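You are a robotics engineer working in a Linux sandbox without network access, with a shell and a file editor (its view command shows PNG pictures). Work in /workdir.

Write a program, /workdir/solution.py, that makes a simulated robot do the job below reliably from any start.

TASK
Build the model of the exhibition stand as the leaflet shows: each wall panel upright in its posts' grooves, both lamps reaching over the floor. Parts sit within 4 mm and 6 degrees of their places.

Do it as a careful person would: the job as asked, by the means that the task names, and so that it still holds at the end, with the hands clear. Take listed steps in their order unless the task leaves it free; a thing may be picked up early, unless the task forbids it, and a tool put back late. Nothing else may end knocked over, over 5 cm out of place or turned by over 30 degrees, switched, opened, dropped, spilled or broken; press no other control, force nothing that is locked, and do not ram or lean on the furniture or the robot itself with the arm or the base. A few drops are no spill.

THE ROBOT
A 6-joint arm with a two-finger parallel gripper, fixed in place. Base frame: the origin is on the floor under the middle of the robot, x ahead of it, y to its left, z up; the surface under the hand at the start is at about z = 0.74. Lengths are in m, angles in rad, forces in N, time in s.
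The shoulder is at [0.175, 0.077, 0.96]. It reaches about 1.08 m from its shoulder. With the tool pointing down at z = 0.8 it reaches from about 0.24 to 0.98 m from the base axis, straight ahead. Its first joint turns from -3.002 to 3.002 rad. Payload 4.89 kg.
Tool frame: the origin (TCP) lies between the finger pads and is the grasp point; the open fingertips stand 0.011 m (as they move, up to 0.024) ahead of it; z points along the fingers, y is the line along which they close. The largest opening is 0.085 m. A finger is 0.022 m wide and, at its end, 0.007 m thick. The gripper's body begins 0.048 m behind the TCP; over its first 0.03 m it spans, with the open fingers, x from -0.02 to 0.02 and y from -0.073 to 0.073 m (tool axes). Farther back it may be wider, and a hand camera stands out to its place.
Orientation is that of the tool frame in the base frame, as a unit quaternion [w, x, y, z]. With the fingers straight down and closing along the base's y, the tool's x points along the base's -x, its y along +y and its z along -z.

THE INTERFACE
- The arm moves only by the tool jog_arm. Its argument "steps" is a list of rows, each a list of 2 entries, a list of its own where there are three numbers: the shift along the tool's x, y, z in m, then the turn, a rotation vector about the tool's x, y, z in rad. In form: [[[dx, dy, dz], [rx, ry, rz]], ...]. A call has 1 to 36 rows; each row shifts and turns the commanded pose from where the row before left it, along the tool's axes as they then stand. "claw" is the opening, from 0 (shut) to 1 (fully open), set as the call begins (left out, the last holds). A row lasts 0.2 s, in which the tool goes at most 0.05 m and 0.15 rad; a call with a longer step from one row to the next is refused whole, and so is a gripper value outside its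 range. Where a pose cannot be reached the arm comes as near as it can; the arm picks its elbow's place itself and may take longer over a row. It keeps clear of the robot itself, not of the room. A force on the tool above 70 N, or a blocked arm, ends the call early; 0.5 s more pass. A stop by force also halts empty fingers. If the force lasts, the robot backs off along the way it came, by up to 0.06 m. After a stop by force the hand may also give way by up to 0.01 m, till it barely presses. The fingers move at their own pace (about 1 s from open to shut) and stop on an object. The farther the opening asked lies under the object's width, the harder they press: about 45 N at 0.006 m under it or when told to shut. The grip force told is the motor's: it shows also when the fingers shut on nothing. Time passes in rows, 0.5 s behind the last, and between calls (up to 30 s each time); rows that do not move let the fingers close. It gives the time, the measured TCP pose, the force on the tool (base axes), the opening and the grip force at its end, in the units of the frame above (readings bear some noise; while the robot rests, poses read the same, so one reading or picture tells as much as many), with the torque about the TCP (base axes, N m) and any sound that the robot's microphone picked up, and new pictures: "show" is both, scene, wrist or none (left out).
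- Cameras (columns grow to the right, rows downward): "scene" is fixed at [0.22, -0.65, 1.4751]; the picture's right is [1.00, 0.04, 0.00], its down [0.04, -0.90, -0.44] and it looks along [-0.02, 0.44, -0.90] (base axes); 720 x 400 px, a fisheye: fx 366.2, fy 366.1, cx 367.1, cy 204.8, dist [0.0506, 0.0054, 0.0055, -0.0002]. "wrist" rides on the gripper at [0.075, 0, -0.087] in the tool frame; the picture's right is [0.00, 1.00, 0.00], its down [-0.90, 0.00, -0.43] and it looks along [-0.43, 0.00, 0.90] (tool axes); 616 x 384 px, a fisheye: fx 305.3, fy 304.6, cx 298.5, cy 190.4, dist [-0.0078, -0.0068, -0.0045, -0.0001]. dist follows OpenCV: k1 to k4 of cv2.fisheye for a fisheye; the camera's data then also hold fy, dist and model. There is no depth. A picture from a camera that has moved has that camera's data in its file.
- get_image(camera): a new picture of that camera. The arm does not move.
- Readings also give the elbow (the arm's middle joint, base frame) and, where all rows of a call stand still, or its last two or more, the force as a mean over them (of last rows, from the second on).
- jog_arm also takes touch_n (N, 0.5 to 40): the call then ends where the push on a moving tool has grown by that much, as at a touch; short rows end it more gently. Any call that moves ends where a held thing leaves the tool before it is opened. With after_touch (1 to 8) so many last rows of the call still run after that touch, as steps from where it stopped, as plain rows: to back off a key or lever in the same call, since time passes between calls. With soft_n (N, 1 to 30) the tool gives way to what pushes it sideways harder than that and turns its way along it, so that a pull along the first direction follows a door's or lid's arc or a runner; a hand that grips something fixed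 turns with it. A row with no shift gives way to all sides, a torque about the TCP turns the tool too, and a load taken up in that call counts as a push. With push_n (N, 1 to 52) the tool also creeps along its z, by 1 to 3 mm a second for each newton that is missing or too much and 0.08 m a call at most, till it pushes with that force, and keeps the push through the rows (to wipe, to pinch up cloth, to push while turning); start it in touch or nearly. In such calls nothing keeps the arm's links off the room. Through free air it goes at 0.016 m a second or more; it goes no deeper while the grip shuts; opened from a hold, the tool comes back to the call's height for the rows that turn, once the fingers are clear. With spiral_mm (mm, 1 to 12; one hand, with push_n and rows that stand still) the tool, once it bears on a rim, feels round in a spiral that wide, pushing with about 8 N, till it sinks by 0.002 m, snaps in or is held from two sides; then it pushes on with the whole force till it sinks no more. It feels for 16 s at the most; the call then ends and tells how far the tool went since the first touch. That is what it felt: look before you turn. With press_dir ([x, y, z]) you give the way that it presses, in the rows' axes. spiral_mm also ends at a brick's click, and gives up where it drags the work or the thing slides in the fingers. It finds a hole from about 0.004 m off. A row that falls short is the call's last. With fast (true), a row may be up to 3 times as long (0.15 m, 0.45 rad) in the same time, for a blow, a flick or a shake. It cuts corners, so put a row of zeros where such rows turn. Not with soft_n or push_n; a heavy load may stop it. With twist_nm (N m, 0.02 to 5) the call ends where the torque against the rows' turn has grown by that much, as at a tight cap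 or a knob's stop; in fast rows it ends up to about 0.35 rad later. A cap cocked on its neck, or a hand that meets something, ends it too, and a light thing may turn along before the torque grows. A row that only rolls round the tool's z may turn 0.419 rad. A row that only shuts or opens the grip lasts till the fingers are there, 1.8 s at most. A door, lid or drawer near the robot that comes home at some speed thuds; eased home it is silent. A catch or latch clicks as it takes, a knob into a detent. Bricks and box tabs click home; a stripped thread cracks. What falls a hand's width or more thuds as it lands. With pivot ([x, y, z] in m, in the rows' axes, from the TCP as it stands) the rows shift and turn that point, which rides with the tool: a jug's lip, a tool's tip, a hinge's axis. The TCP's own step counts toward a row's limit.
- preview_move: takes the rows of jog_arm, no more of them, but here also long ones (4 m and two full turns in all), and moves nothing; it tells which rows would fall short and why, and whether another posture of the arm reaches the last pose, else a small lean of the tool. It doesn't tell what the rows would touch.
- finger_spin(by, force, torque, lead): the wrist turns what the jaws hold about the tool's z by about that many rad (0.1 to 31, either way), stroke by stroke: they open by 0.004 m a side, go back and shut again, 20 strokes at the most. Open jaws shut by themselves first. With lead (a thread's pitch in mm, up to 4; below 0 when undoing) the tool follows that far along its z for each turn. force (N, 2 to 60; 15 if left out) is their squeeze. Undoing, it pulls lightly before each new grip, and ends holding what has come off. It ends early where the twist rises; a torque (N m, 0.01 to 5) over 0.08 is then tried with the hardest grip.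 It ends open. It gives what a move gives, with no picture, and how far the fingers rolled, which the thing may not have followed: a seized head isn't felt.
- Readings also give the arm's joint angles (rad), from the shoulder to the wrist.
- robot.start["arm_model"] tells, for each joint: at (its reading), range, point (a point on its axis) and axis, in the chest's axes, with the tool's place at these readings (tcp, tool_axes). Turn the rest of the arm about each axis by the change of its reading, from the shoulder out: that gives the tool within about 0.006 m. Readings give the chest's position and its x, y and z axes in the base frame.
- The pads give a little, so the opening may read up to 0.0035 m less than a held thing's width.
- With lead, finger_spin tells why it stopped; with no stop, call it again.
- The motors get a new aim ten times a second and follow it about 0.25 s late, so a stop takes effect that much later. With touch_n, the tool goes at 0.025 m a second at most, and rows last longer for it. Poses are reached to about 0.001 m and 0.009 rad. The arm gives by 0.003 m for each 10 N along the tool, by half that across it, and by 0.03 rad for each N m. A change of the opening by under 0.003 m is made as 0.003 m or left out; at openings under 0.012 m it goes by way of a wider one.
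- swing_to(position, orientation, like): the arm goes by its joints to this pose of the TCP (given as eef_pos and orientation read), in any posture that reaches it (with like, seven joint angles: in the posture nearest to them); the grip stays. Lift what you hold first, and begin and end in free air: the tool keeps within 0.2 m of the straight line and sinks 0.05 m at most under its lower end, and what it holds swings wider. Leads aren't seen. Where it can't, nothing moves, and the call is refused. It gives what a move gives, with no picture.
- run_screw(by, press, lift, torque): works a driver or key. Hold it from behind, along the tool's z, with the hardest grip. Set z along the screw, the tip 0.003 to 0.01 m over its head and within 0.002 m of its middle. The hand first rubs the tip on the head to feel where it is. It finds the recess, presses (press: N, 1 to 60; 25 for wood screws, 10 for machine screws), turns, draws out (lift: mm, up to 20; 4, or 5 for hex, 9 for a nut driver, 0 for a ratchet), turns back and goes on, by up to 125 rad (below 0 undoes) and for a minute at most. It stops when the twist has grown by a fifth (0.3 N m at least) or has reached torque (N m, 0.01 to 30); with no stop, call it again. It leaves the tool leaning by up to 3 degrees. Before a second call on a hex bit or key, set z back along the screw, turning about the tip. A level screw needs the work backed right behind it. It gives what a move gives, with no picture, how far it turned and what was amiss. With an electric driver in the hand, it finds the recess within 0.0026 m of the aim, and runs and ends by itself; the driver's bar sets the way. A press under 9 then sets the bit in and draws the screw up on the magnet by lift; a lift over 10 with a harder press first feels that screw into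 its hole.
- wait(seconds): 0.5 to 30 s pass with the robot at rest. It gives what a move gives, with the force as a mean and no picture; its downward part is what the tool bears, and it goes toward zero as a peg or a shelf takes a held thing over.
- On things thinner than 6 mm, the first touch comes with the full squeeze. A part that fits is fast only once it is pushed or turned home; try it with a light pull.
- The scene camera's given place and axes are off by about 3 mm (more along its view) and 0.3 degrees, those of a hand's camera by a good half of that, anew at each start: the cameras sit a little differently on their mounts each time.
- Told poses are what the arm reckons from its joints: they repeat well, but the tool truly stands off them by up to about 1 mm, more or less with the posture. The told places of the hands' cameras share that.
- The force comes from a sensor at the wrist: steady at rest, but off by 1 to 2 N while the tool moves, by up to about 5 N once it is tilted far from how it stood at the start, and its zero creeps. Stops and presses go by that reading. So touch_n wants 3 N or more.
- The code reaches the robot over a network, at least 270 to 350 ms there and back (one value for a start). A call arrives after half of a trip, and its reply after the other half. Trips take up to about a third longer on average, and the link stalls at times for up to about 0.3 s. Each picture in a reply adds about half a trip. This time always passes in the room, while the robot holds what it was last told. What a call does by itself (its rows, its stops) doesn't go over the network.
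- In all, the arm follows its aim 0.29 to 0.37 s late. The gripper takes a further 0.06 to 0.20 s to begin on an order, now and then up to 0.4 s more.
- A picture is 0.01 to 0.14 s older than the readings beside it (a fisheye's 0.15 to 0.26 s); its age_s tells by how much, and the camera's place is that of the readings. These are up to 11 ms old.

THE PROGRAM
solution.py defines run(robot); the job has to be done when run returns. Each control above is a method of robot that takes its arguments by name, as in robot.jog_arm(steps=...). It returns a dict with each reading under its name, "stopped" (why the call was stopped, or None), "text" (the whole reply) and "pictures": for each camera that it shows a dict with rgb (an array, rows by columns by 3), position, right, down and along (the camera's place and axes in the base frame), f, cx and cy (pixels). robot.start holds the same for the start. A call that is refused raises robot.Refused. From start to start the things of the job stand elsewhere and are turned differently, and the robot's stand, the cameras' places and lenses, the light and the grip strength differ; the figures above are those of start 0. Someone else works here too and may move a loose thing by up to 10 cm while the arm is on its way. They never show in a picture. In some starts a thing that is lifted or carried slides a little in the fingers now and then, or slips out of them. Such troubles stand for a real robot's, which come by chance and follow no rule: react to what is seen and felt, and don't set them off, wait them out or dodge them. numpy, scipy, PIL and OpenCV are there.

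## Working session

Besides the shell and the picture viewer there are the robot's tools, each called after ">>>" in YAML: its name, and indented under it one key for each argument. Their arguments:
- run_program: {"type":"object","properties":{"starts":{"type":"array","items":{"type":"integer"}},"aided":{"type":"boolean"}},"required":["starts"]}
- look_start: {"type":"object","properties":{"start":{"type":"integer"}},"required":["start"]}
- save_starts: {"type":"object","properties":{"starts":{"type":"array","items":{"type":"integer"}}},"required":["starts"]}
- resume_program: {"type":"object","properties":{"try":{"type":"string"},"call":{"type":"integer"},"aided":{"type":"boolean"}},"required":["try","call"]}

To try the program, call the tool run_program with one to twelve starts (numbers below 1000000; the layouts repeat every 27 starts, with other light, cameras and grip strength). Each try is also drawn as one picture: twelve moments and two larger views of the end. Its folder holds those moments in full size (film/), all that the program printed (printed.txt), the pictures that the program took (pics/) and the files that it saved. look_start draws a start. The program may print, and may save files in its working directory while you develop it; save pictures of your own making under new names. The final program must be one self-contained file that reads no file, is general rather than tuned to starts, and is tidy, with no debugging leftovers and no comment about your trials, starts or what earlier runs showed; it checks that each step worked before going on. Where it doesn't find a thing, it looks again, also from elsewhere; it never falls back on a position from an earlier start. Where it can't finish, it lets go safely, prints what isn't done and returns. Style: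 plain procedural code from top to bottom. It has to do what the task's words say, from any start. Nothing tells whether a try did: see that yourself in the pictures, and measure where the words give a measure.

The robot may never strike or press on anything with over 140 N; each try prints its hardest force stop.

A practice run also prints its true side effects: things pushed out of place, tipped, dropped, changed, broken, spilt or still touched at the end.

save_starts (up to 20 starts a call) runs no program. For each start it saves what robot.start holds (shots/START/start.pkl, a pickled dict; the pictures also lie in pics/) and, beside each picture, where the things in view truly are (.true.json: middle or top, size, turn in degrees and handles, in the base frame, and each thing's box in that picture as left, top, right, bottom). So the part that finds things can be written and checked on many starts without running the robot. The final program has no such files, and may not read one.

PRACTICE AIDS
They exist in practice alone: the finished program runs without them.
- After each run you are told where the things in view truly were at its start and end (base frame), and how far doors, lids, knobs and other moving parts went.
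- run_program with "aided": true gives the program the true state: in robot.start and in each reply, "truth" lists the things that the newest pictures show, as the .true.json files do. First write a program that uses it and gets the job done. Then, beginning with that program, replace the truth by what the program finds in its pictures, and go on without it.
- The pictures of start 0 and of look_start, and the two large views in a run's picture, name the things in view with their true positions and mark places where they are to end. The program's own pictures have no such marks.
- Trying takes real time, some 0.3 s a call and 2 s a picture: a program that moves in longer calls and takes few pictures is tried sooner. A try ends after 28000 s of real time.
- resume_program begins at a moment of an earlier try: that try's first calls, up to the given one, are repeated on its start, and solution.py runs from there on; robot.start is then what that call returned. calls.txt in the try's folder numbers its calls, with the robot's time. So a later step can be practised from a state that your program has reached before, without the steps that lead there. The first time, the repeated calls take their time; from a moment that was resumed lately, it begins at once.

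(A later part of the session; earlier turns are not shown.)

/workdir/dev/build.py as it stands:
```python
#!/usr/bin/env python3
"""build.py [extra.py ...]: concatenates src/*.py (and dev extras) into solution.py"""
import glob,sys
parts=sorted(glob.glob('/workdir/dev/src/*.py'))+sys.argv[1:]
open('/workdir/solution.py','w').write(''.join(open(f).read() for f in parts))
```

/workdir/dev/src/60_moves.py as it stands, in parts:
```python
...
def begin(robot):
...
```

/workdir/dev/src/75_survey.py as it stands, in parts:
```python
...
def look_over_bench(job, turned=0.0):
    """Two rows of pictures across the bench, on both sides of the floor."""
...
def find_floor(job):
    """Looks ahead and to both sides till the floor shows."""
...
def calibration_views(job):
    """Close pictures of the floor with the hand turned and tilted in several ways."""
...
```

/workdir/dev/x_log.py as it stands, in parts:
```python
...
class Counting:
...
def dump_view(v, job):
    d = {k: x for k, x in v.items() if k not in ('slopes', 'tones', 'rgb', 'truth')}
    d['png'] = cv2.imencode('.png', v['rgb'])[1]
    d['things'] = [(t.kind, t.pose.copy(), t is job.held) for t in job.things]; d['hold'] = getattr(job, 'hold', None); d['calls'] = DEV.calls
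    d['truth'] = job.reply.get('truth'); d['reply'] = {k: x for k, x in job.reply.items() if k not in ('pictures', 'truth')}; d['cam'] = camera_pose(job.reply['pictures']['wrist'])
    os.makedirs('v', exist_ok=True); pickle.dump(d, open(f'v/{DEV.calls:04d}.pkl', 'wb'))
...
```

```bash
cd /workdir/dev; sed -i "s/    d\['truth'\] = job.reply.get('truth')/    d['truth'] = job.reply.get('truth'); d['reply'] = {k: x for k, x in job.reply.items() if k not in ('pictures', 'truth')}; d['cam'] = camera_pose(job.reply['pictures']['wrist'])/" x_log.py
cat > x_e2.py <<'E'

def run(robot):
    robot = Counting(robot)
    job = begin(robot)
    find_floor(job)
    look_over_bench(job); calibration_views(job)
E
python3 build.py x_log.py x_e2.py
```

```text
(no output)
```

>>> run_program:
  starts: [1,28]
  aided: true

```text
start 1: the program ran to its end; ended at 65 s after 18 calls; force stops 0; side effects: none; picture: runs/017_start1/film.png
truly, at the start (base frame, m): model floor middle [0.504, 0.555, 0.754], turned -45.0 degrees; grooved post middle [0.668, 0.414, 0.821], turned -45.0 degrees; grooved post middle [0.704, 0.378, 0.821], turned -45.0 degrees; grooved post middle [0.704, 0.449, 0.821], turned -45.0 degrees; grooved post middle [0.739, 0.414, 0.821], turned -45.0 degrees; grooved post middle [0.739, 0.484, 0.821], turned -45.0 degrees; grooved post middle [0.774, 0.449, 0.821], turned -45.0 degrees; white wall panel middle [0.206, 0.73, 0.804], turned -45.0 degrees; orange wall panel middle [0.249, 0.772, 0.804], turned -45.0 degrees; teal wall panel middle [0.291, 0.815, 0.804], turned -45.0 degrees; purple wall panel middle [0.331, 0.854, 0.804], turned -45.0 degrees; model counter middle [0.588, 0.319, 0.766], turned 40.0 degrees; model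 plinth middle [0.77, 0.335, 0.765], turned 94.0 degrees; model tower middle [0.582, 0.241, 0.778], turned -53.0 degrees; model table middle [0.808, 0.202, 0.769], turned 108.0 degrees; fascia beam middle [0.373, 0.462, 0.751], turned -51.0 degrees
truly, at the end (base frame, m): model floor middle [0.504, 0.555, 0.754], turned -45.0 degrees; grooved post middle [0.668, 0.414, 0.821], turned -45.0 degrees; grooved post middle [0.704, 0.378, 0.821], turned -45.0 degrees; grooved post middle [0.704, 0.449, 0.821], turned -45.0 degrees; grooved post middle [0.739, 0.414, 0.821], turned -45.0 degrees; grooved post middle [0.739, 0.484, 0.821], turned -45.0 degrees; grooved post middle [0.774, 0.449, 0.821], turned -45.0 degrees; white wall panel middle [0.206, 0.73, 0.804], turned -45.0 degrees; orange wall panel middle [0.249, 0.772, 0.804], turned -45.0 degrees; teal wall panel middle [0.291, 0.815, 0.804], turned -45.0 degrees; purple wall panel middle [0.331, 0.854, 0.804], turned -45.0 degrees; model counter middle [0.588, 0.319, 0.766], turned 40.0 degrees; model plinth middle [0.77, 0.335, 0.765], turned 94.0 degrees; model tower middle [0.582, 0.241, 0.778], turned -53.0 degrees; model table middle [0.808, 0.202, 0.769], turned 108.0 degrees; fascia beam middle [0.373, 0.462, 0.751], turned -51.0 degrees
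[2]   best floor 0.75 [504.7 551.8 738.5] yaw -45.4 tilt [-0.1  0.1]

start 28: the program ran to its end; ended at 68 s after 18 calls; force stops 0; side effects: none; picture: runs/017_start28/film.png
truly, at the start (base frame, m): model floor middle [0.504, 0.555, 0.754], turned -45.0 degrees; grooved post middle [0.668, 0.414, 0.821], turned -45.0 degrees; grooved post middle [0.704, 0.378, 0.821], turned -45.0 degrees; grooved post middle [0.704, 0.449, 0.821], turned -45.0 degrees; grooved post middle [0.739, 0.414, 0.821], turned -45.0 degrees; grooved post middle [0.739, 0.484, 0.821], turned -45.0 degrees; grooved post middle [0.774, 0.449, 0.821], turned -45.0 degrees; white wall panel middle [0.206, 0.73, 0.804], turned -45.0 degrees; orange wall panel middle [0.249, 0.772, 0.804], turned -45.0 degrees; teal wall panel middle [0.291, 0.815, 0.804], turned -45.0 degrees; purple wall panel middle [0.331, 0.854, 0.804], turned -45.0 degrees; model counter middle [0.588, 0.319, 0.766], turned 40.0 degrees; model plinth middle [0.77, 0.335, 0.765], turned 94.0 degrees; model tower middle [0.582, 0.241, 0.778], turned -53.0 degrees; model table middle [0.808, 0.202, 0.769], turned 108.0 degrees; fascia beam middle [0.373, 0.462, 0.751], turned -51.0 degrees
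truly, at the end (base frame, m): model floor middle [0.504, 0.555, 0.754], turned -45.0 degrees; grooved post middle [0.668, 0.414, 0.821], turned -45.0 degrees; grooved post middle [0.704, 0.378, 0.821], turned -45.0 degrees; grooved post middle [0.704, 0.449, 0.821], turned -45.0 degrees; grooved post middle [0.739, 0.414, 0.821], turned -45.0 degrees; grooved post middle [0.739, 0.484, 0.821], turned -45.0 degrees; grooved post middle [0.774, 0.449, 0.821], turned -45.0 degrees; white wall panel middle [0.206, 0.73, 0.804], turned -45.0 degrees; orange wall panel middle [0.249, 0.772, 0.804], turned -45.0 degrees; teal wall panel middle [0.291, 0.815, 0.804], turned -45.0 degrees; purple wall panel middle [0.331, 0.854, 0.804], turned -45.0 degrees; model counter middle [0.588, 0.319, 0.766], turned 40.0 degrees; model plinth middle [0.77, 0.335, 0.765], turned 94.0 degrees; model tower middle [0.582, 0.241, 0.778], turned -53.0 degrees; model table middle [0.808, 0.202, 0.769], turned 108.0 degrees; fascia beam middle [0.373, 0.462, 0.751], turned -51.0 degrees
[2]   best floor 0.73 [505.4 551.9 738.9] yaw -45.1 tilt [-0. -0.]
```

```bash
cd /workdir/dev; ls -la src; wc -l src/*; ls; ls ../runs | tail -30
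```

```text
total 96
drwxr-xr-x 2 agent agent 4096 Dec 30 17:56 .
drwxr-xr-x 3 agent agent 4096 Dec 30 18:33 ..
-rw-r--r-- 1 agent agent 5734 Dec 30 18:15 10_geometry.py
-rw-r--r-- 1 agent agent 4758 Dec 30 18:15 20_parts.py
-rw-r--r-- 1 agent agent 1545 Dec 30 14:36 30_camera.py
-rw-r--r-- 1 agent agent 5147 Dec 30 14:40 40_fit.py
-rw-r--r-- 1 agent agent 7926 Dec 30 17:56 45_search.py
-rw-r--r-- 1 agent agent 1616 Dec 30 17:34 47_calibrate.py
-rw-r--r-- 1 agent agent 7156 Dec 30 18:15 50_arm.py
-rw-r--r-- 1 agent agent 4029 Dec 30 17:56 60_moves.py
-rw-r--r-- 1 agent agent 1537 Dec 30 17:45 65_world.py
-rw-r--r-- 1 agent agent 5126 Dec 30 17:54 70_routes.py
-rw-r--r-- 1 agent agent 6721 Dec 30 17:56 75_survey.py
-rw-r--r-- 1 agent agent 5190 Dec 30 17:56 80_grasps.py
-rw-r--r-- 1 agent agent 5960 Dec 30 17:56 85_handle.py
  152 src/10_geometry.py
  108 src/20_parts.py
   37 src/30_camera.py
   97 src/40_fit.py
  139 src/45_search.py
   28 src/47_calibrate.py
  140 src/50_arm.py
   95 src/60_moves.py
   43 src/65_world.py
  107 src/70_routes.py
  137 src/75_survey.py
   99 src/80_grasps.py
  143 src/85_handle.py
 1325 total
base.py
build.py
cal0.npy
cam.py
cols.pkl
dbg.py
dims.py
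fit0.py
kin.py
lay.py
m.png
m2.png
src
t1.py
t10.py
t11.py
t12.py
t13.py
t14.py
t15.py
t16.py
t17.py
t18.py
t19.py
t2.py
t20.py
t3.py
t4.py
t5.py
t6.py
t7.py
t8.py
t9.py
x_cal.py
x_e1.py
x_e2.py
x_log.py
x_q.py
x_run1.py
x_survey.py
003_start5
004_start0
005_start0
006_start0
007_start10
008_start10
009_start0
010_start0
011_start108
011_start114
011_start124
011_start133
012_start110
012_start112
012_start117
012_start118
012_start121
012_start125
012_start131
012_start132
013_start112
013_start131
014_start0
015_start1
016_start1
017_start1
017_start28
```

```bash
cd /workdir/dev; cat src/00* 2>/dev/null; cat src/10_geometry.py src/20_parts.py src/30_camera.py
```

```text
"""Builds the model of the exhibition stand in the order of its leaflet.

Every part is found in pictures of the wrist camera by fitting its shape to the
edges and colours there.  Grasps and ways are planned on a model of the arm.
A held part is measured again over its place, felt into it, let go only once it
is seated, and then looked at.  Lengths are in metres unless a name says mm.
"""
import functools
import itertools
from dataclasses import dataclass
from types import SimpleNamespace

import cv2
import numpy as np
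from scipy.spatial import ConvexHull
from scipy.spatial.transform import Rotation

MM = 0.001
DEG = np.pi / 180
X, Y, Z = np.eye(3)


# ---------------------------------------------------------------- poses

def unit(v):
    return np.asarray(v, float) / np.linalg.norm(v, axis=-1, keepdims=True)


def pose(place=(0, 0, 0), axes=np.eye(3)):
    T = np.eye(4)
    T[:3, :3], T[:3, 3] = axes, place
    return T


def turn(vector):
    return pose(axes=cv2.Rodrigues(np.array(vector, float))[0])


def turn_vector(T):
    return Rotation.from_matrix(T[:3, :3]).as_rotvec()


def inverse(T):
    return pose(-T[:3, :3].T @ T[:3, 3], T[:3, :3].T)


def carry(T, points):
    return np.asarray(points) @ T[:3, :3].T + T[:3, 3]


def moved(T, shift):
    return pose(shift) @ T


def turned_about(point, vector):
    return pose(point) @ turn(vector) @ pose(-np.asarray(point, float))


def flat_pose(x, y, z, yaw):
    return pose((x, y, z)) @ turn(Z * yaw)


def yaw_of(T):
    return np.arctan2(T[1, 0], T[0, 0])


def between(A, B, share):
    axes = A[:3, :3] @ turn(share * turn_vector(inverse(A) @ B))[:3, :3]
    return pose(A[:3, 3] + share * (B[:3, 3] - A[:3, 3]), axes)


def apart(A, B):
    """Distance and angle between two poses."""
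    return np.linalg.norm(A[:3, 3] - B[:3, 3]), np.linalg.norm(turn_vector(inverse(A) @ B))


# ---------------------------------------------------------------- shapes

def solid(corners_mm, colour):
    """A convex solid: its corners, the planes of its faces and its edges."""
    corners = np.array(corners_mm, float) * MM
    hull = ConvexHull(corners)
    planes, face = np.unique(hull.equations.round(6) + 0.0, axis=0, return_inverse=True)
    edges = []
    for a, (triangle, others) in enumerate(zip(hull.simplices, hull.neighbors)):
        for k, b in enumerate(others):
            if face[a] < face[b]:
                edges.append((*np.delete(triangle, k), face[a], face[b]))
    return {"corners": corners, "planes": planes, "edges": edges, "colour": colour,
            "triangles": list(zip(hull.simplices, face))}


def box(xs, ys, zs, colour=None):
    return solid(list(itertools.product(xs, ys, zs)), colour)


def block(width, depth, zs, colour=None, at=(0, 0)):
    return box((at[0] - width / 2, at[0] + width / 2), (at[1] - depth / 2, at[1] + depth / 2), zs, colour)


def ring(diameter, z, at=(0, 0), count=20):
    angles = np.arange(count) * 2 * np.pi / count
    return [(at[0] + diameter / 2 * np.cos(a), at[1] + diameter / 2 * np.sin(a), z) for a in angles]


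def disc(diameter, zs, colour, at=(0, 0)):
    return solid(ring(diameter, zs[0], at) + ring(diameter, zs[1], at), colour)


def shape(solids, spacing=2.0 * MM, least=2):
    """Solids with points along their edges and on their faces, to compare with pictures."""
    edge_rows, face_rows, colours = [], [], []
    chance = np.random.default_rng(0)
    for body in solids:
        corners, planes = body["corners"], body["planes"]
        for i, j, a, b in body["edges"]:
            length = np.linalg.norm(corners[j] - corners[i])
            count = int(np.clip(length / spacing, least, 14 + length / (6 * spacing))) if length > 0.3 * MM else 0
            for share in (np.arange(count) + 1) / (count + 1):
                edge_rows.append([corners[i] + share * (corners[j] - corners[i]),
                                  (corners[j] - corners[i]) / length, planes[a, :3], planes[b, :3]])
        for triangle, face in body["triangles"]:
            a, b, c = corners[triangle]
            area = np.linalg.norm(np.cross(b - a, c - a)) / 2
            for mix in chance.dirichlet((1, 1, 1), chance.poisson(area / (1.5 * spacing) ** 2)):
                face_rows.append([mix @ corners[triangle], planes[face, :3]])
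                colours.append(body["colour"])
    edges, faces = np.array(edge_rows), np.array(face_rows)
    bare = ~inside(solids, faces[:, 0] + 0.01 * MM * faces[:, 1]) & np.not_equal(colours, None)
    order = chance.permutation(np.flatnonzero(bare))
    corners = np.vstack([body["corners"] for body in solids])
    return {"solids": solids, "edges": edges, "faces": faces[order], "colours": np.array(colours)[order],
            "low": corners.min(0), "high": corners.max(0), "corners": corners}


def inside(solids, points):
    return np.any([(points @ body["planes"][:, :3].T + body["planes"][:, 3] < 0).all(1) for body in solids], axis=0)


def distances_to(solids, eye, directions, skin=0.1 * MM):
    """How far each ray from the eye goes until it meets one of the solids."""
    nearest = np.full(len(directions), np.inf)
    for body in solids:
        offset = body["corners"].mean(0) - eye
        radius = np.linalg.norm(body["corners"] - eye - offset, axis=1).max()
        aimed = np.flatnonzero((directions @ offset) ** 2 > offset @ offset - radius ** 2)
        height = body["planes"] @ np.r_[eye, 1] + skin
        slope = directions[aimed] @ body["planes"][:, :3].T + 1e-12
        enter = np.where(slope < 0, -height / slope, 0).max(1)
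        leave = np.where(slope > 0, -height / slope, np.inf).min(1)
        nearest[aimed] = np.minimum(nearest[aimed], np.where((enter < leave) & (leave > 0), enter, np.inf))
    return nearest


# ---------------------------------------------------------------- the kit
# Shapes are in mm, with the origin in the middle of the underside.

POST_HOLES = [(-138, 92), (-46, 92), (46, 92), (138, 92), (-138, -92), (138, -92)]
POST_RACK_HOLES = [(x, y) for y in (-50, 0, 50) for x in (-25, 25)]
PANEL_RACK_SLOTS = [-90, -30, 30, 90]
FLOOR_TOP = 28


def floor_solids():
    skin = (FLOOR_TOP - 0.04, FLOOR_TOP)
    mark = (FLOOR_TOP, FLOOR_TOP + 0.04)
    pockets = [block(22.6, 22.6, mark, "board", (-90, 35)), block(28.6, 28.6, mark, "board", (85, 35)),
               disc(28.4, mark, "board", (-45, -35)), block(60.6, 25.6, mark, "board", (70, -45))]
    holes = [block(16, 16, mark, "hole", at) for at in POST_HOLES]
    return [block(320, 230, (0, skin[0])), block(320, 230, skin, "slate")] + pockets + holes


def post_solids():
    levels = ((0, 7.4, 2.5), (4, 7.7, 2.2), (150, 7.7, 2.2), (154, 7.4, 2.5))
    bars = [solid([(sx * x, sy * y, z) for z, outer, inner in levels
                   for x in (inner, outer) for y in (inner, outer)], "metal")
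            for sx in (-1, 1) for sy in (-1, 1)]
    return bars + [block(7.2, 7.2, (0, 154), "metal")]


def panel_shape(width, colour):
    return shape([block(width, 3, (0, 120), colour)], least=6)


def panel_rack_solids():
    slots = [block(84, 4, (22, 22.04), None, (0, y)) for y in PANEL_RACK_SLOTS]
    return [block(200, 220, (0, 22), "board")] + slots


def lamp_solids():
    return [block(22.3, 22.3, (0, 22), "black"),
            box((-1.5, 1.5), (-32, -11.15), (18.5, 21), "metal"),
            solid(ring(11.8, 8.5, (0, -35), 12) + ring(6.8, 20.5, (0, -35), 12), "black")]


def beam_solids():
    caps = [block(22.3, 22.3, (0, 22), "teal", (x, 0)) for x in (-138, 138)]
    return caps + [block(253.7, 9.8, (0, 22), "teal")]


def leaflet_solids():
    return [solid([(x, y + back, z) for x in (-210.5, 210.5) for y, z in ((0, 4), (150, 265)) for back in (0, 1)],
                  "paper")]


SHAPES = {
    "floor": shape(floor_solids(), 4 * MM),
    "leaflet": shape(leaflet_solids(), 6 * MM),
    "post rack": shape([block(90, 140, (0, 30), "board")], 4 * MM),
    "panel rack": shape(panel_rack_solids(), 4 * MM),
    "table": shape([disc(28.2, (0, 7.3), "white"), disc(7.7, (7.3, 50), "white"), disc(34, (50, 58), "cork")]),
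    "tower": shape([block(27.6, 27.6, (0, 70.5), "yellow"), block(27.6, 27.6, (70.5, 76), "black")]),
    "plinth": shape([block(21.7, 21.7, (0, 48), "white"), disc(20, (48, 51), "black")]),
    "counter": shape([block(59.6, 24.4, (0, 50), "green"), block(64.4, 28.2, (50, 53), "white")]),
    "post": shape(post_solids()),
    "teal panel": panel_shape(83, "green"),
    "white panel": panel_shape(83, "white"),
    "orange panel": panel_shape(83, "orange"),
    "purple panel": panel_shape(175, "purple"),
    "lamp": shape(lamp_solids(), 1.5 * MM),
    "beam": shape(beam_solids()),
}


def handling(widths, grips, depth, turns):
    return SimpleNamespace(widths=widths, grips=grips, depth=depth * MM, turns=turns)


# A part's widths across its y and its x, where the jaws can take it so; its grips, each as the x and z
# of the point to hold and how far the fingertips pass it; how deep it goes in; in how many turns it fits.
PANEL_GRIPS = [(0, 104, 22), (0, 86, 22), (-15, 90, 22), (15, 90, 22)]
PARTS = {
    "table": handling((34, 34), [(0, 54, 18), (0, 54, 9)], 6, 12),
    "tower": handling((27.6, 27.6), [(0, 64, 20), (0, 68, 8)], 6, 4),
    "plinth": handling((21.7, 21.7), [(0, 38, 18), (0, 42, 8)], 6, 4),
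    "counter": handling((28.2, 64.4), [(0, 51, 16), (0, 51, 9)], 6, 2),
    "post": handling((15.4, 15.4), [(0, 142, 21), (0, 130, 21), (0, 110, 21)], 22, 4),
    "teal panel": handling((3, None), PANEL_GRIPS, 132, 2),
    "white panel": handling((3, None), PANEL_GRIPS, 132, 2),
    "orange panel": handling((3, None), PANEL_GRIPS, 132, 2),
    "purple panel": handling((3, None), PANEL_GRIPS + [(x, 92, 22) for x in (-40, 40, -62, 62)], 132, 2),
    "lamp": handling((None, 22.3), [(0, 14, 9), (0, 17, 7)], 11, 1),
    "beam": handling((9.8, None), [(0, 13, 9), (0, 16, 7), (-40, 15, 9), (40, 15, 9)], 11, 2),
}


def seat(x, y, z, yaw=0):
    return flat_pose(x * MM, y * MM, z * MM, yaw * DEG)


# The leaflet's steps, with the parts' seats in the floor's frame.
STEPS = [
    [("table", seat(-45, -35, 22)), ("tower", seat(85, 35, 22)),
     ("plinth", seat(-90, 35, 22)), ("counter", seat(70, -45, 22))],
    [("post", seat(x, y, 6)) for x, y in POST_HOLES],
    [("teal panel", seat(-92, 92, 28)), ("white panel", seat(0, 92, 28)), ("orange panel", seat(92, 92, 28))],
    [("purple panel", seat(-138, 0, 28, 90))],
    [("lamp", seat(-46, 92, 149)), ("lamp", seat(46, 92, 149))],
    [("beam", seat(0, -92, 149))],
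]


# ---------------------------------------------------------------- the camera

def camera_pose(picture):
    axes = np.array([picture["right"], picture["down"], picture["along"]]).T
    return pose(picture["position"], Rotation.from_matrix(axes).as_matrix())


def to_pixels(view, local):
    """Fisheye projection of points given in the camera's axes."""
    off_axis = np.hypot(local[..., 0], local[..., 1]) + 1e-12
    angle = np.minimum(np.arctan2(off_axis, local[..., 2]), 1.45)
    bent = angle * np.polyval(view["lens"], angle * angle)
    return view["centre"] + view["focal"] * local[..., :2] * (bent / off_axis)[..., None]


def project(view, points):
    return to_pixels(view, carry(inverse(view["eye"]), points))


def rays(view, pixels):
    flat = (np.asarray(pixels, float) - view["centre"]) / view["focal"]
    bent = np.linalg.norm(flat, axis=-1) + 1e-12
    angle = bent
    for _ in range(6):
        angle = bent / np.polyval(view["lens"], np.minimum(angle, 1.45) ** 2)
    local = np.concatenate([flat * (np.sin(angle) / bent)[..., None], np.cos(angle)[..., None]], axis=-1)
    return local @ view["eye"][:3, :3].T


def sample(image, pixels, how=cv2.INTER_LINEAR):
    """The image's values at an array of pixels; zero outside the image."""
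    flat = np.reshape(pixels, (-1, 2)).astype(np.float32)
    padded = np.resize(flat, (len(flat) // 512 + 1, 512, 2))
    values = cv2.remap(image, padded, None, how).reshape(-1, *image.shape[2:])
    return values[:len(flat)].reshape(*np.shape(pixels)[:-1], *image.shape[2:])
```

```bash
cd /workdir/dev; cat src/40_fit.py src/45_search.py src/47_calibrate.py
```

```text
# ---------------------------------------------------------------- fitting shapes to edges

def slopes(view):
    """The picture's colour gradients along its columns and rows."""
    if "slopes" not in view:
        smooth = cv2.GaussianBlur(view["rgb"].astype(np.float32), (0, 0), 0.7)
        view["slopes"] = [cv2.Sobel(smooth, -1, dx, 1 - dx, scale=1 / 8) for dx in (1, 0)]
    return view["slopes"]


def in_picture(view, pixels, border=6):
    size = np.array(view["rgb"].shape[1::-1])
    off_axis = np.linalg.norm((pixels - view["centre"]) / view["focal"], axis=-1)
    return ((pixels > border) & (pixels < size - 1 - border)).all(-1) & (off_axis < 0.98)


def first_hits(view, directions, others):
    """Distances along rays from the camera to the fingers or to other things, given as (solids, pose)."""
    nearest = np.full(len(directions), np.inf)
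    for solids, T in [(finger_solids(view["opening"]), view["tool"]), *others]:
        eye = carry(inverse(T), view["eye"][:3, 3])
        nearest = np.minimum(nearest, distances_to(solids, eye, directions @ T[:3, :3]))
    return nearest


def visible_edges(view, form, T, others):
    """The rows of the shape's edges that this view should show."""
    edges = form["edges"]
    sight = carry(inverse(T), view["eye"][:3, 3]) - edges[:, 0]
    facing = np.einsum("nk,njk->nj", unit(sight), edges[:, 2:]) > 0
    rounded = (edges[:, 2] * edges[:, 3]).sum(1) > 0.8
    across = np.abs((unit(sight) * edges[:, 1]).sum(1)) < 0.985
    edges = edges[np.where(rounded, facing[:, 0] ^ facing[:, 1], facing.any(1)) & across]
    edges = edges[in_picture(view, project(view, carry(T, edges[:, 0])))]
    sight = carry(T, edges[:, 0]) - view["eye"][:3, 3]
    hits = first_hits(view, unit(sight), [(form["solids"], T), *others])
    return edges[hits > np.linalg.norm(sight, axis=1)]


def edge_offsets(view, edges, T, reach):
    """For edge points: their places, how many pixels a shift moves them across the edge,
    how many pixels off the picture's edge lies, and how strong that is."""
    points, tangents = carry(T, edges[:, 0]), edges[:, 1] @ T[:3, :3].T
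    outward = unit(np.cross(points - view["eye"][:3, 3], tangents))
    pixels, ahead, aside = project(view, np.array([points, points + 1e-5 * tangents, points + 1e-5 * outward]))
    normals = unit(ahead - pixels)[:, ::-1] * (1, -1)
    leverage = outward * (((aside - pixels) * normals).sum(1) / 1e-5)[:, None]
    steps = np.arange(-reach - 0.5, reach + 0.6, 0.5)
    probes = pixels[:, None] + steps[:, None] * normals[:, None]
    slope = sum(sample(image, probes, cv2.INTER_CUBIC) * normals[:, None, k, None]
                for k, image in enumerate(slopes(view)))
    strength = np.linalg.norm(slope, axis=2)
    before, here, after = strength[:, :-2], strength[:, 1:-1], strength[:, 2:]
    merit = np.where((here >= before) & (here > after), np.sqrt(here), 0) * np.exp(-(steps[1:-1] / reach) ** 2)
    best = np.arange(len(edges)), merit.argmax(1)
    bend = np.minimum(before[best] - 2 * here[best] + after[best], -1e-6)
    offsets = steps[1:-1][best[1]] + np.clip(0.25 * (before[best] - after[best]) / bend, -0.25, 0.25)
    return points, leverage, offsets, np.where(merit[best] > 0, here[best], 0)


def twist_rows(points, leverage, frame):
    """How the offsets change with a small shift and turn in this frame."""
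    return np.c_[leverage @ frame[:3, :3], np.cross(points - frame[:3, 3], leverage) @ frame[:3, :3]]


def twisted(frame, twist):
    return frame @ pose(twist[:3]) @ turn(twist[3:]) @ inverse(frame)


def robust_step(rows, offsets, strength, spread, so_far, reach):
    """A least squares step that heeds the prior spread and disregards stray edges."""
    trust = np.clip((strength - 2) / 6, 0, 1) / 0.6 ** 2
    step = np.zeros(len(spread))
    for scale in np.geomspace(reach / 2, max(reach / 6, 0.35), 6):
        weights = trust / (1 + ((offsets - rows @ step) / scale) ** 2) ** 1.5
        normal = rows.T @ (rows * weights[:, None]) + np.diag(spread ** -2.0)
        step = np.linalg.solve(normal, rows.T @ (weights * offsets) - so_far / spread ** 2)
    return step, np.linalg.inv(normal)


def fit(views, form, T, spread, others=(), frame=None, reaches=(4, 2.5, 1.5)):
    """Moves a shape onto its edges in the views.  The spread tells how far it may shift (mm) and turn
    (degrees) in the frame.  Gives the pose, the share of its edges that agree, and their number."""
    frame = pose(T[:3, 3]) if frame is None else frame
    spread = np.multiply(spread, [MM] * 3 + [DEG] * 3) + 1e-6
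    twist, first = np.zeros(6), T
    for reach in reaches:
        found = [edge_offsets(view, visible_edges(view, form, T, others), T, reach) for view in views]
        points, leverage, offsets, strength = map(np.concatenate, zip(*found))
        rows = twist_rows(points, leverage, moved(frame, frame[:3, :3] @ twist[:3]))
        step, _ = robust_step(rows, offsets, strength, spread, twist, reach)
        twist += step
        T = twisted(frame, twist) @ first
    agree = (np.abs(offsets - rows @ step) < 0.7) & (strength > 4)
    return T, agree.sum() / (len(agree) + 5), agree.sum()


# ---------------------------------------------------------------- searching by colour

# How each material looks from above, and how much darker it is on a side.
PALETTE = {"slate": (115, 123, 130), "board": (152, 129, 95), "black": (82, 84, 83), "metal": (232, 232, 225),
           "white": (232, 234, 231), "cork": (200, 170, 129), "yellow": (225, 192, 66), "green": (76, 130, 121),
           "teal": (82, 157, 151), "orange": (215, 130, 68), "purple": (125, 98, 165), "paper": (165, 165, 155),
           "hole": (52, 46, 38)}
SHADE = np.array([0.6, 0.565, 0.49])
BENCH = (187, 172, 138)


def tones(rgb):
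    """Brightness and two hues, as logarithms."""
    red, green, blue = np.moveaxis(np.log(np.asarray(rgb, np.float32) + 15), -1, 0)
    return np.stack([(red + green + blue) / 3, red - green, blue - green], axis=-1)


def bench_gain(rgb):
    """The white balance that gives the bench, which is the largest bright area, its usual hue."""
    pixels = rgb.reshape(-1, 3).astype(float)
    low, high = np.percentile(pixels.sum(1), (75, 95))
    gain = BENCH / np.median(pixels[(pixels.sum(1) >= low) & (pixels.sum(1) <= high)], axis=0)
    return gain / gain.mean()


def likeness(view, colour, from_above):
    """A picture of how well each pixel matches a material, from 0 to 1."""
    if "tones" not in view:
        view["tones"] = tones(cv2.GaussianBlur(view["rgb"], (0, 0), 0.6) * view["gain"])
    wanted = tones(np.multiply(PALETTE[colour], 1 if from_above else SHADE))
    leeway = 0.04 + 0.2 * np.abs(wanted - tones(BENCH))
    leeway[0] = 0.2 if from_above else 0.33
    return np.exp(-0.5 * (((view["tones"] - wanted) / leeway) ** 2).sum(-1)).astype(np.float32)


def colour_match(views, form, T, others):
    """How well the visible faces have their colours, each material counting alike."""
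    faces, colours = form["faces"][:400], form["colours"][:400]
    points, normals = carry(T, faces[:, 0]), faces[:, 1] @ T[:3, :3].T
    kinds = np.char.add(colours.astype(str), np.where(normals[:, 2] > 0.4, " top", " side"))
    scores = {kind: [] for kind in kinds}
    for view in views:
        sight, pixels = points - view["eye"][:3, 3], project(view, points)
        shown = in_picture(view, pixels) & ((unit(sight) * normals).sum(1) < -0.25)
        shown &= first_hits(view, unit(sight), [(form["solids"], T), *others]) > np.linalg.norm(sight, axis=1)
        patch = {"rgb": sample(view["rgb"], pixels)[None], "gain": view["gain"]}
        patch["tones"] = tones(patch["rgb"] * view["gain"])
        for kind in set(kinds[shown]):
            match = likeness(patch, kind.split()[0], kind.endswith("top"))[0]
            scores[kind] += match[shown & (kinds == kind)].tolist()
    weights = np.sqrt([len(values) for values in scores.values()])
    return weights @ [np.mean(values or 0) for values in scores.values()] / (weights.sum() + 1)


def depth_map(view, others):
    """Distances to the fingers and to known things, for every second pixel."""
    rows, columns = view["rgb"].shape[:2]
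    pixels = np.stack(np.meshgrid(np.arange(0, columns, 2), np.arange(0, rows, 2)), axis=-1)
    depth = first_hits(view, rays(view, pixels).reshape(-1, 3), others).reshape(pixels.shape[:2])
    depth[~in_picture(view, pixels)] = 0
    return cv2.erode(np.minimum(depth, 9).astype(np.float32), np.ones((2, 2)))


def colour_layer(views, depths, grid, colour):
    """How well the views agree that a material lies face up at each point of a grid."""
    total, count = 0, 0.6
    for view, depth in zip(views, depths):
        pixels = project(view, grid)
        distance = np.linalg.norm(grid - view["eye"][:3, 3], axis=-1)
        weight = (sample(depth, pixels / 2, cv2.INTER_NEAREST) > distance - 4 * MM) * np.minimum(0.45 / distance, 1.5)
        total, count = total + weight * sample(likeness(view, colour, True), pixels), count + weight
    return (total / count).astype(np.float32)


def square_grid(centre, cell, cells):
    ticks = np.arange(-cells, cells + 1) * cell
    return np.stack(np.meshgrid(centre[0] + ticks, centre[1] + ticks, centre[2]), axis=-1)[:, :, 0]


def stencils(form, rest, cell, cells):
    """The shape from straight above: for each material and height, a filter that answers to its outline."""
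    eye = carry(inverse(rest), Z * 100)
    directions = unit(carry(inverse(rest), square_grid((0, 0, 0), cell / 2, 2 * cells).reshape(-1, 3)) - eye)
    heights = np.array([100 - distances_to([body], eye, directions, 0) for body in form["solids"]])
    colours = np.array([body["colour"] or "" for body in form["solids"]])[heights.argmax(0)]
    heights = heights.max(0)
    levels = np.round((heights.max() - heights) / max(heights.max() / 6, 4 * MM))
    covered = (heights > -1) & (colours != "")
    for colour, level in sorted(set(zip(colours[covered], levels[covered]))):
        mask = covered & (colours == colour) & (levels == level)
        whole, part = (cv2.pyrDown(m.reshape(4 * cells + 1, -1).astype(np.float32))
                       for m in (covered & (colours == colour) & (np.abs(levels - level) < 1.5), mask))
        outline = (whole - 0.85 * cv2.GaussianBlur(whole, (0, 0), 2.5)) * np.clip(
            cv2.GaussianBlur(part, (0, 0), 2.5) / (cv2.GaussianBlur(whole, (0, 0), 2.5) + 1e-4), 0, 1)
        yield colour, heights[mask].mean(), outline / (outline[outline > 0].sum() + 1) ** 0.6


def likely_poses(views, depths, form, rest, centre, radius, count):
    """Places and turns, within a square round the centre, where the shape's upper faces match the views."""
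    corners = carry(rest, form["corners"])
    cell = np.clip(np.ptp(corners, axis=0)[:2].min() / 9, 2.5 * MM, 6 * MM)
    reach = np.linalg.norm(corners[:, :2], axis=1).max()
    rim, inner = int(reach / cell) + 6, int(radius / cell)
    layers = [(colour_layer(views, depths, square_grid(centre + Z * height, cell, inner + rim), colour), stencil)
              for colour, height, stencil in stencils(form, rest, cell, rim)]
    best, best_yaw = np.full((2, 2 * inner + 1, 2 * inner + 1), -9, np.float32)
    for yaw in np.linspace(0, 360, int(3 * reach / cell) + 8, endpoint=False):
        spin = cv2.getRotationMatrix2D((rim, rim), -yaw, 1)
        score = sum(cv2.matchTemplate(layer, cv2.warpAffine(stencil, spin, stencil.shape), cv2.TM_CCORR)
                    for layer, stencil in layers)
        best_yaw[score > best] = yaw * DEG
        best = np.maximum(best, score)
    rows, columns = np.nonzero((best == cv2.dilate(best, np.ones((7, 7)))) & (best > 0.25 * best.max()))
    order = np.argsort(-best[rows, columns])[:count]
    return [flat_pose(centre[0] + (x - inner) * cell, centre[1] + (y - inner) * cell, centre[2], best_yaw[y, x]) @ rest
            for y, x in zip(rows[order], columns[order])]


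def judge(views, form, T, spread, others, reaches=(4, 2.5, 1.5), frame=None):
    """Fits a shape and rates the outcome by its edges and colours."""
    T, agreement, _ = fit(views, form, T, spread, others, frame, reaches)
    return agreement * np.sqrt(colour_match(views, form, T, others)), T


def search(views, depths, form, rest, centre, radius, others, count=1):
    """The best poses of a shape that rests on the level of the centre, with their ratings."""
    size = np.ptp(carry(rest, form["corners"]), axis=0)
    guesses = likely_poses(views, depths, form, rest, centre, radius, 12 + count)
    guesses[count:] = sorted(guesses[count:], key=lambda T: -colour_match(views, form, T, others))
    quarters = (0, 1, 2, 3) if max(size[:2]) < 0.06 else (0, 2)
    found = []
    for guess in guesses[:2 + count]:
        turned = [turned_about(guess[:3, 3], Z * k * np.pi / 2) @ guess for k in quarters]
        rating, T = max((judge(views, form, T, (8, 8, 1, 0.1, 0.1, 20), others, (6, 4, 2.5, 1.5)) for T in turned),
                        key=lambda pair: pair[0])
        found.append((rating, T))
    return sorted(found, key=lambda pair: -pair[0])


# ---------------------------------------------------------------- the camera's true place on the hand

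def calibrate(views, floor):
    """Fits the floor, the camera's mount and a small error of each tool pose to views of the floor.
    Sets the views' eyes right, and gives the floor's pose and the mount's correction."""
    spread = np.r_[[10 * MM] * 2, 2 * MM, [0.001] * 2, 0.05, [2.5 * MM] * 2, 4 * MM, [0.006] * 3,
                   np.tile([0.6 * MM] * 3 + [0.0008] * 3, len(views))]
    twists = np.zeros((2 + len(views), 6))
    first, eyes = floor, [view["eye"] for view in views]
    for reach in (8, 5, 3, 2, 1.5, 1.5):
        found = []
        for k, view in enumerate(views):
            edges = visible_edges(view, SHAPES["floor"], floor, [])
            points, leverage, offsets, strength = edge_offsets(view, edges, floor, reach)
            rows = np.zeros((len(edges), *twists.shape))
            rows[:, 0] = twist_rows(points, leverage, pose(floor[:3, 3]))
            rows[:, 1] = -twist_rows(points, leverage, view["eye"])
            rows[:, 2 + k] = -twist_rows(points, leverage, view["tool"])
            found.append((rows.reshape(-1, twists.size), offsets, strength))
        step, _ = robust_step(*map(np.concatenate, zip(*found)), spread, twists.ravel(), reach)
        twists += step.reshape(-1, 6)
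        floor = twisted(pose(first[:3, 3]), twists[0]) @ first
        correction = twisted(np.eye(4), twists[1])
        for view, eye, twist in zip(views, eyes, twists[2:]):
            view["eye"] = twisted(view["tool"], twist) @ eye @ correction
    return floor, correction
```

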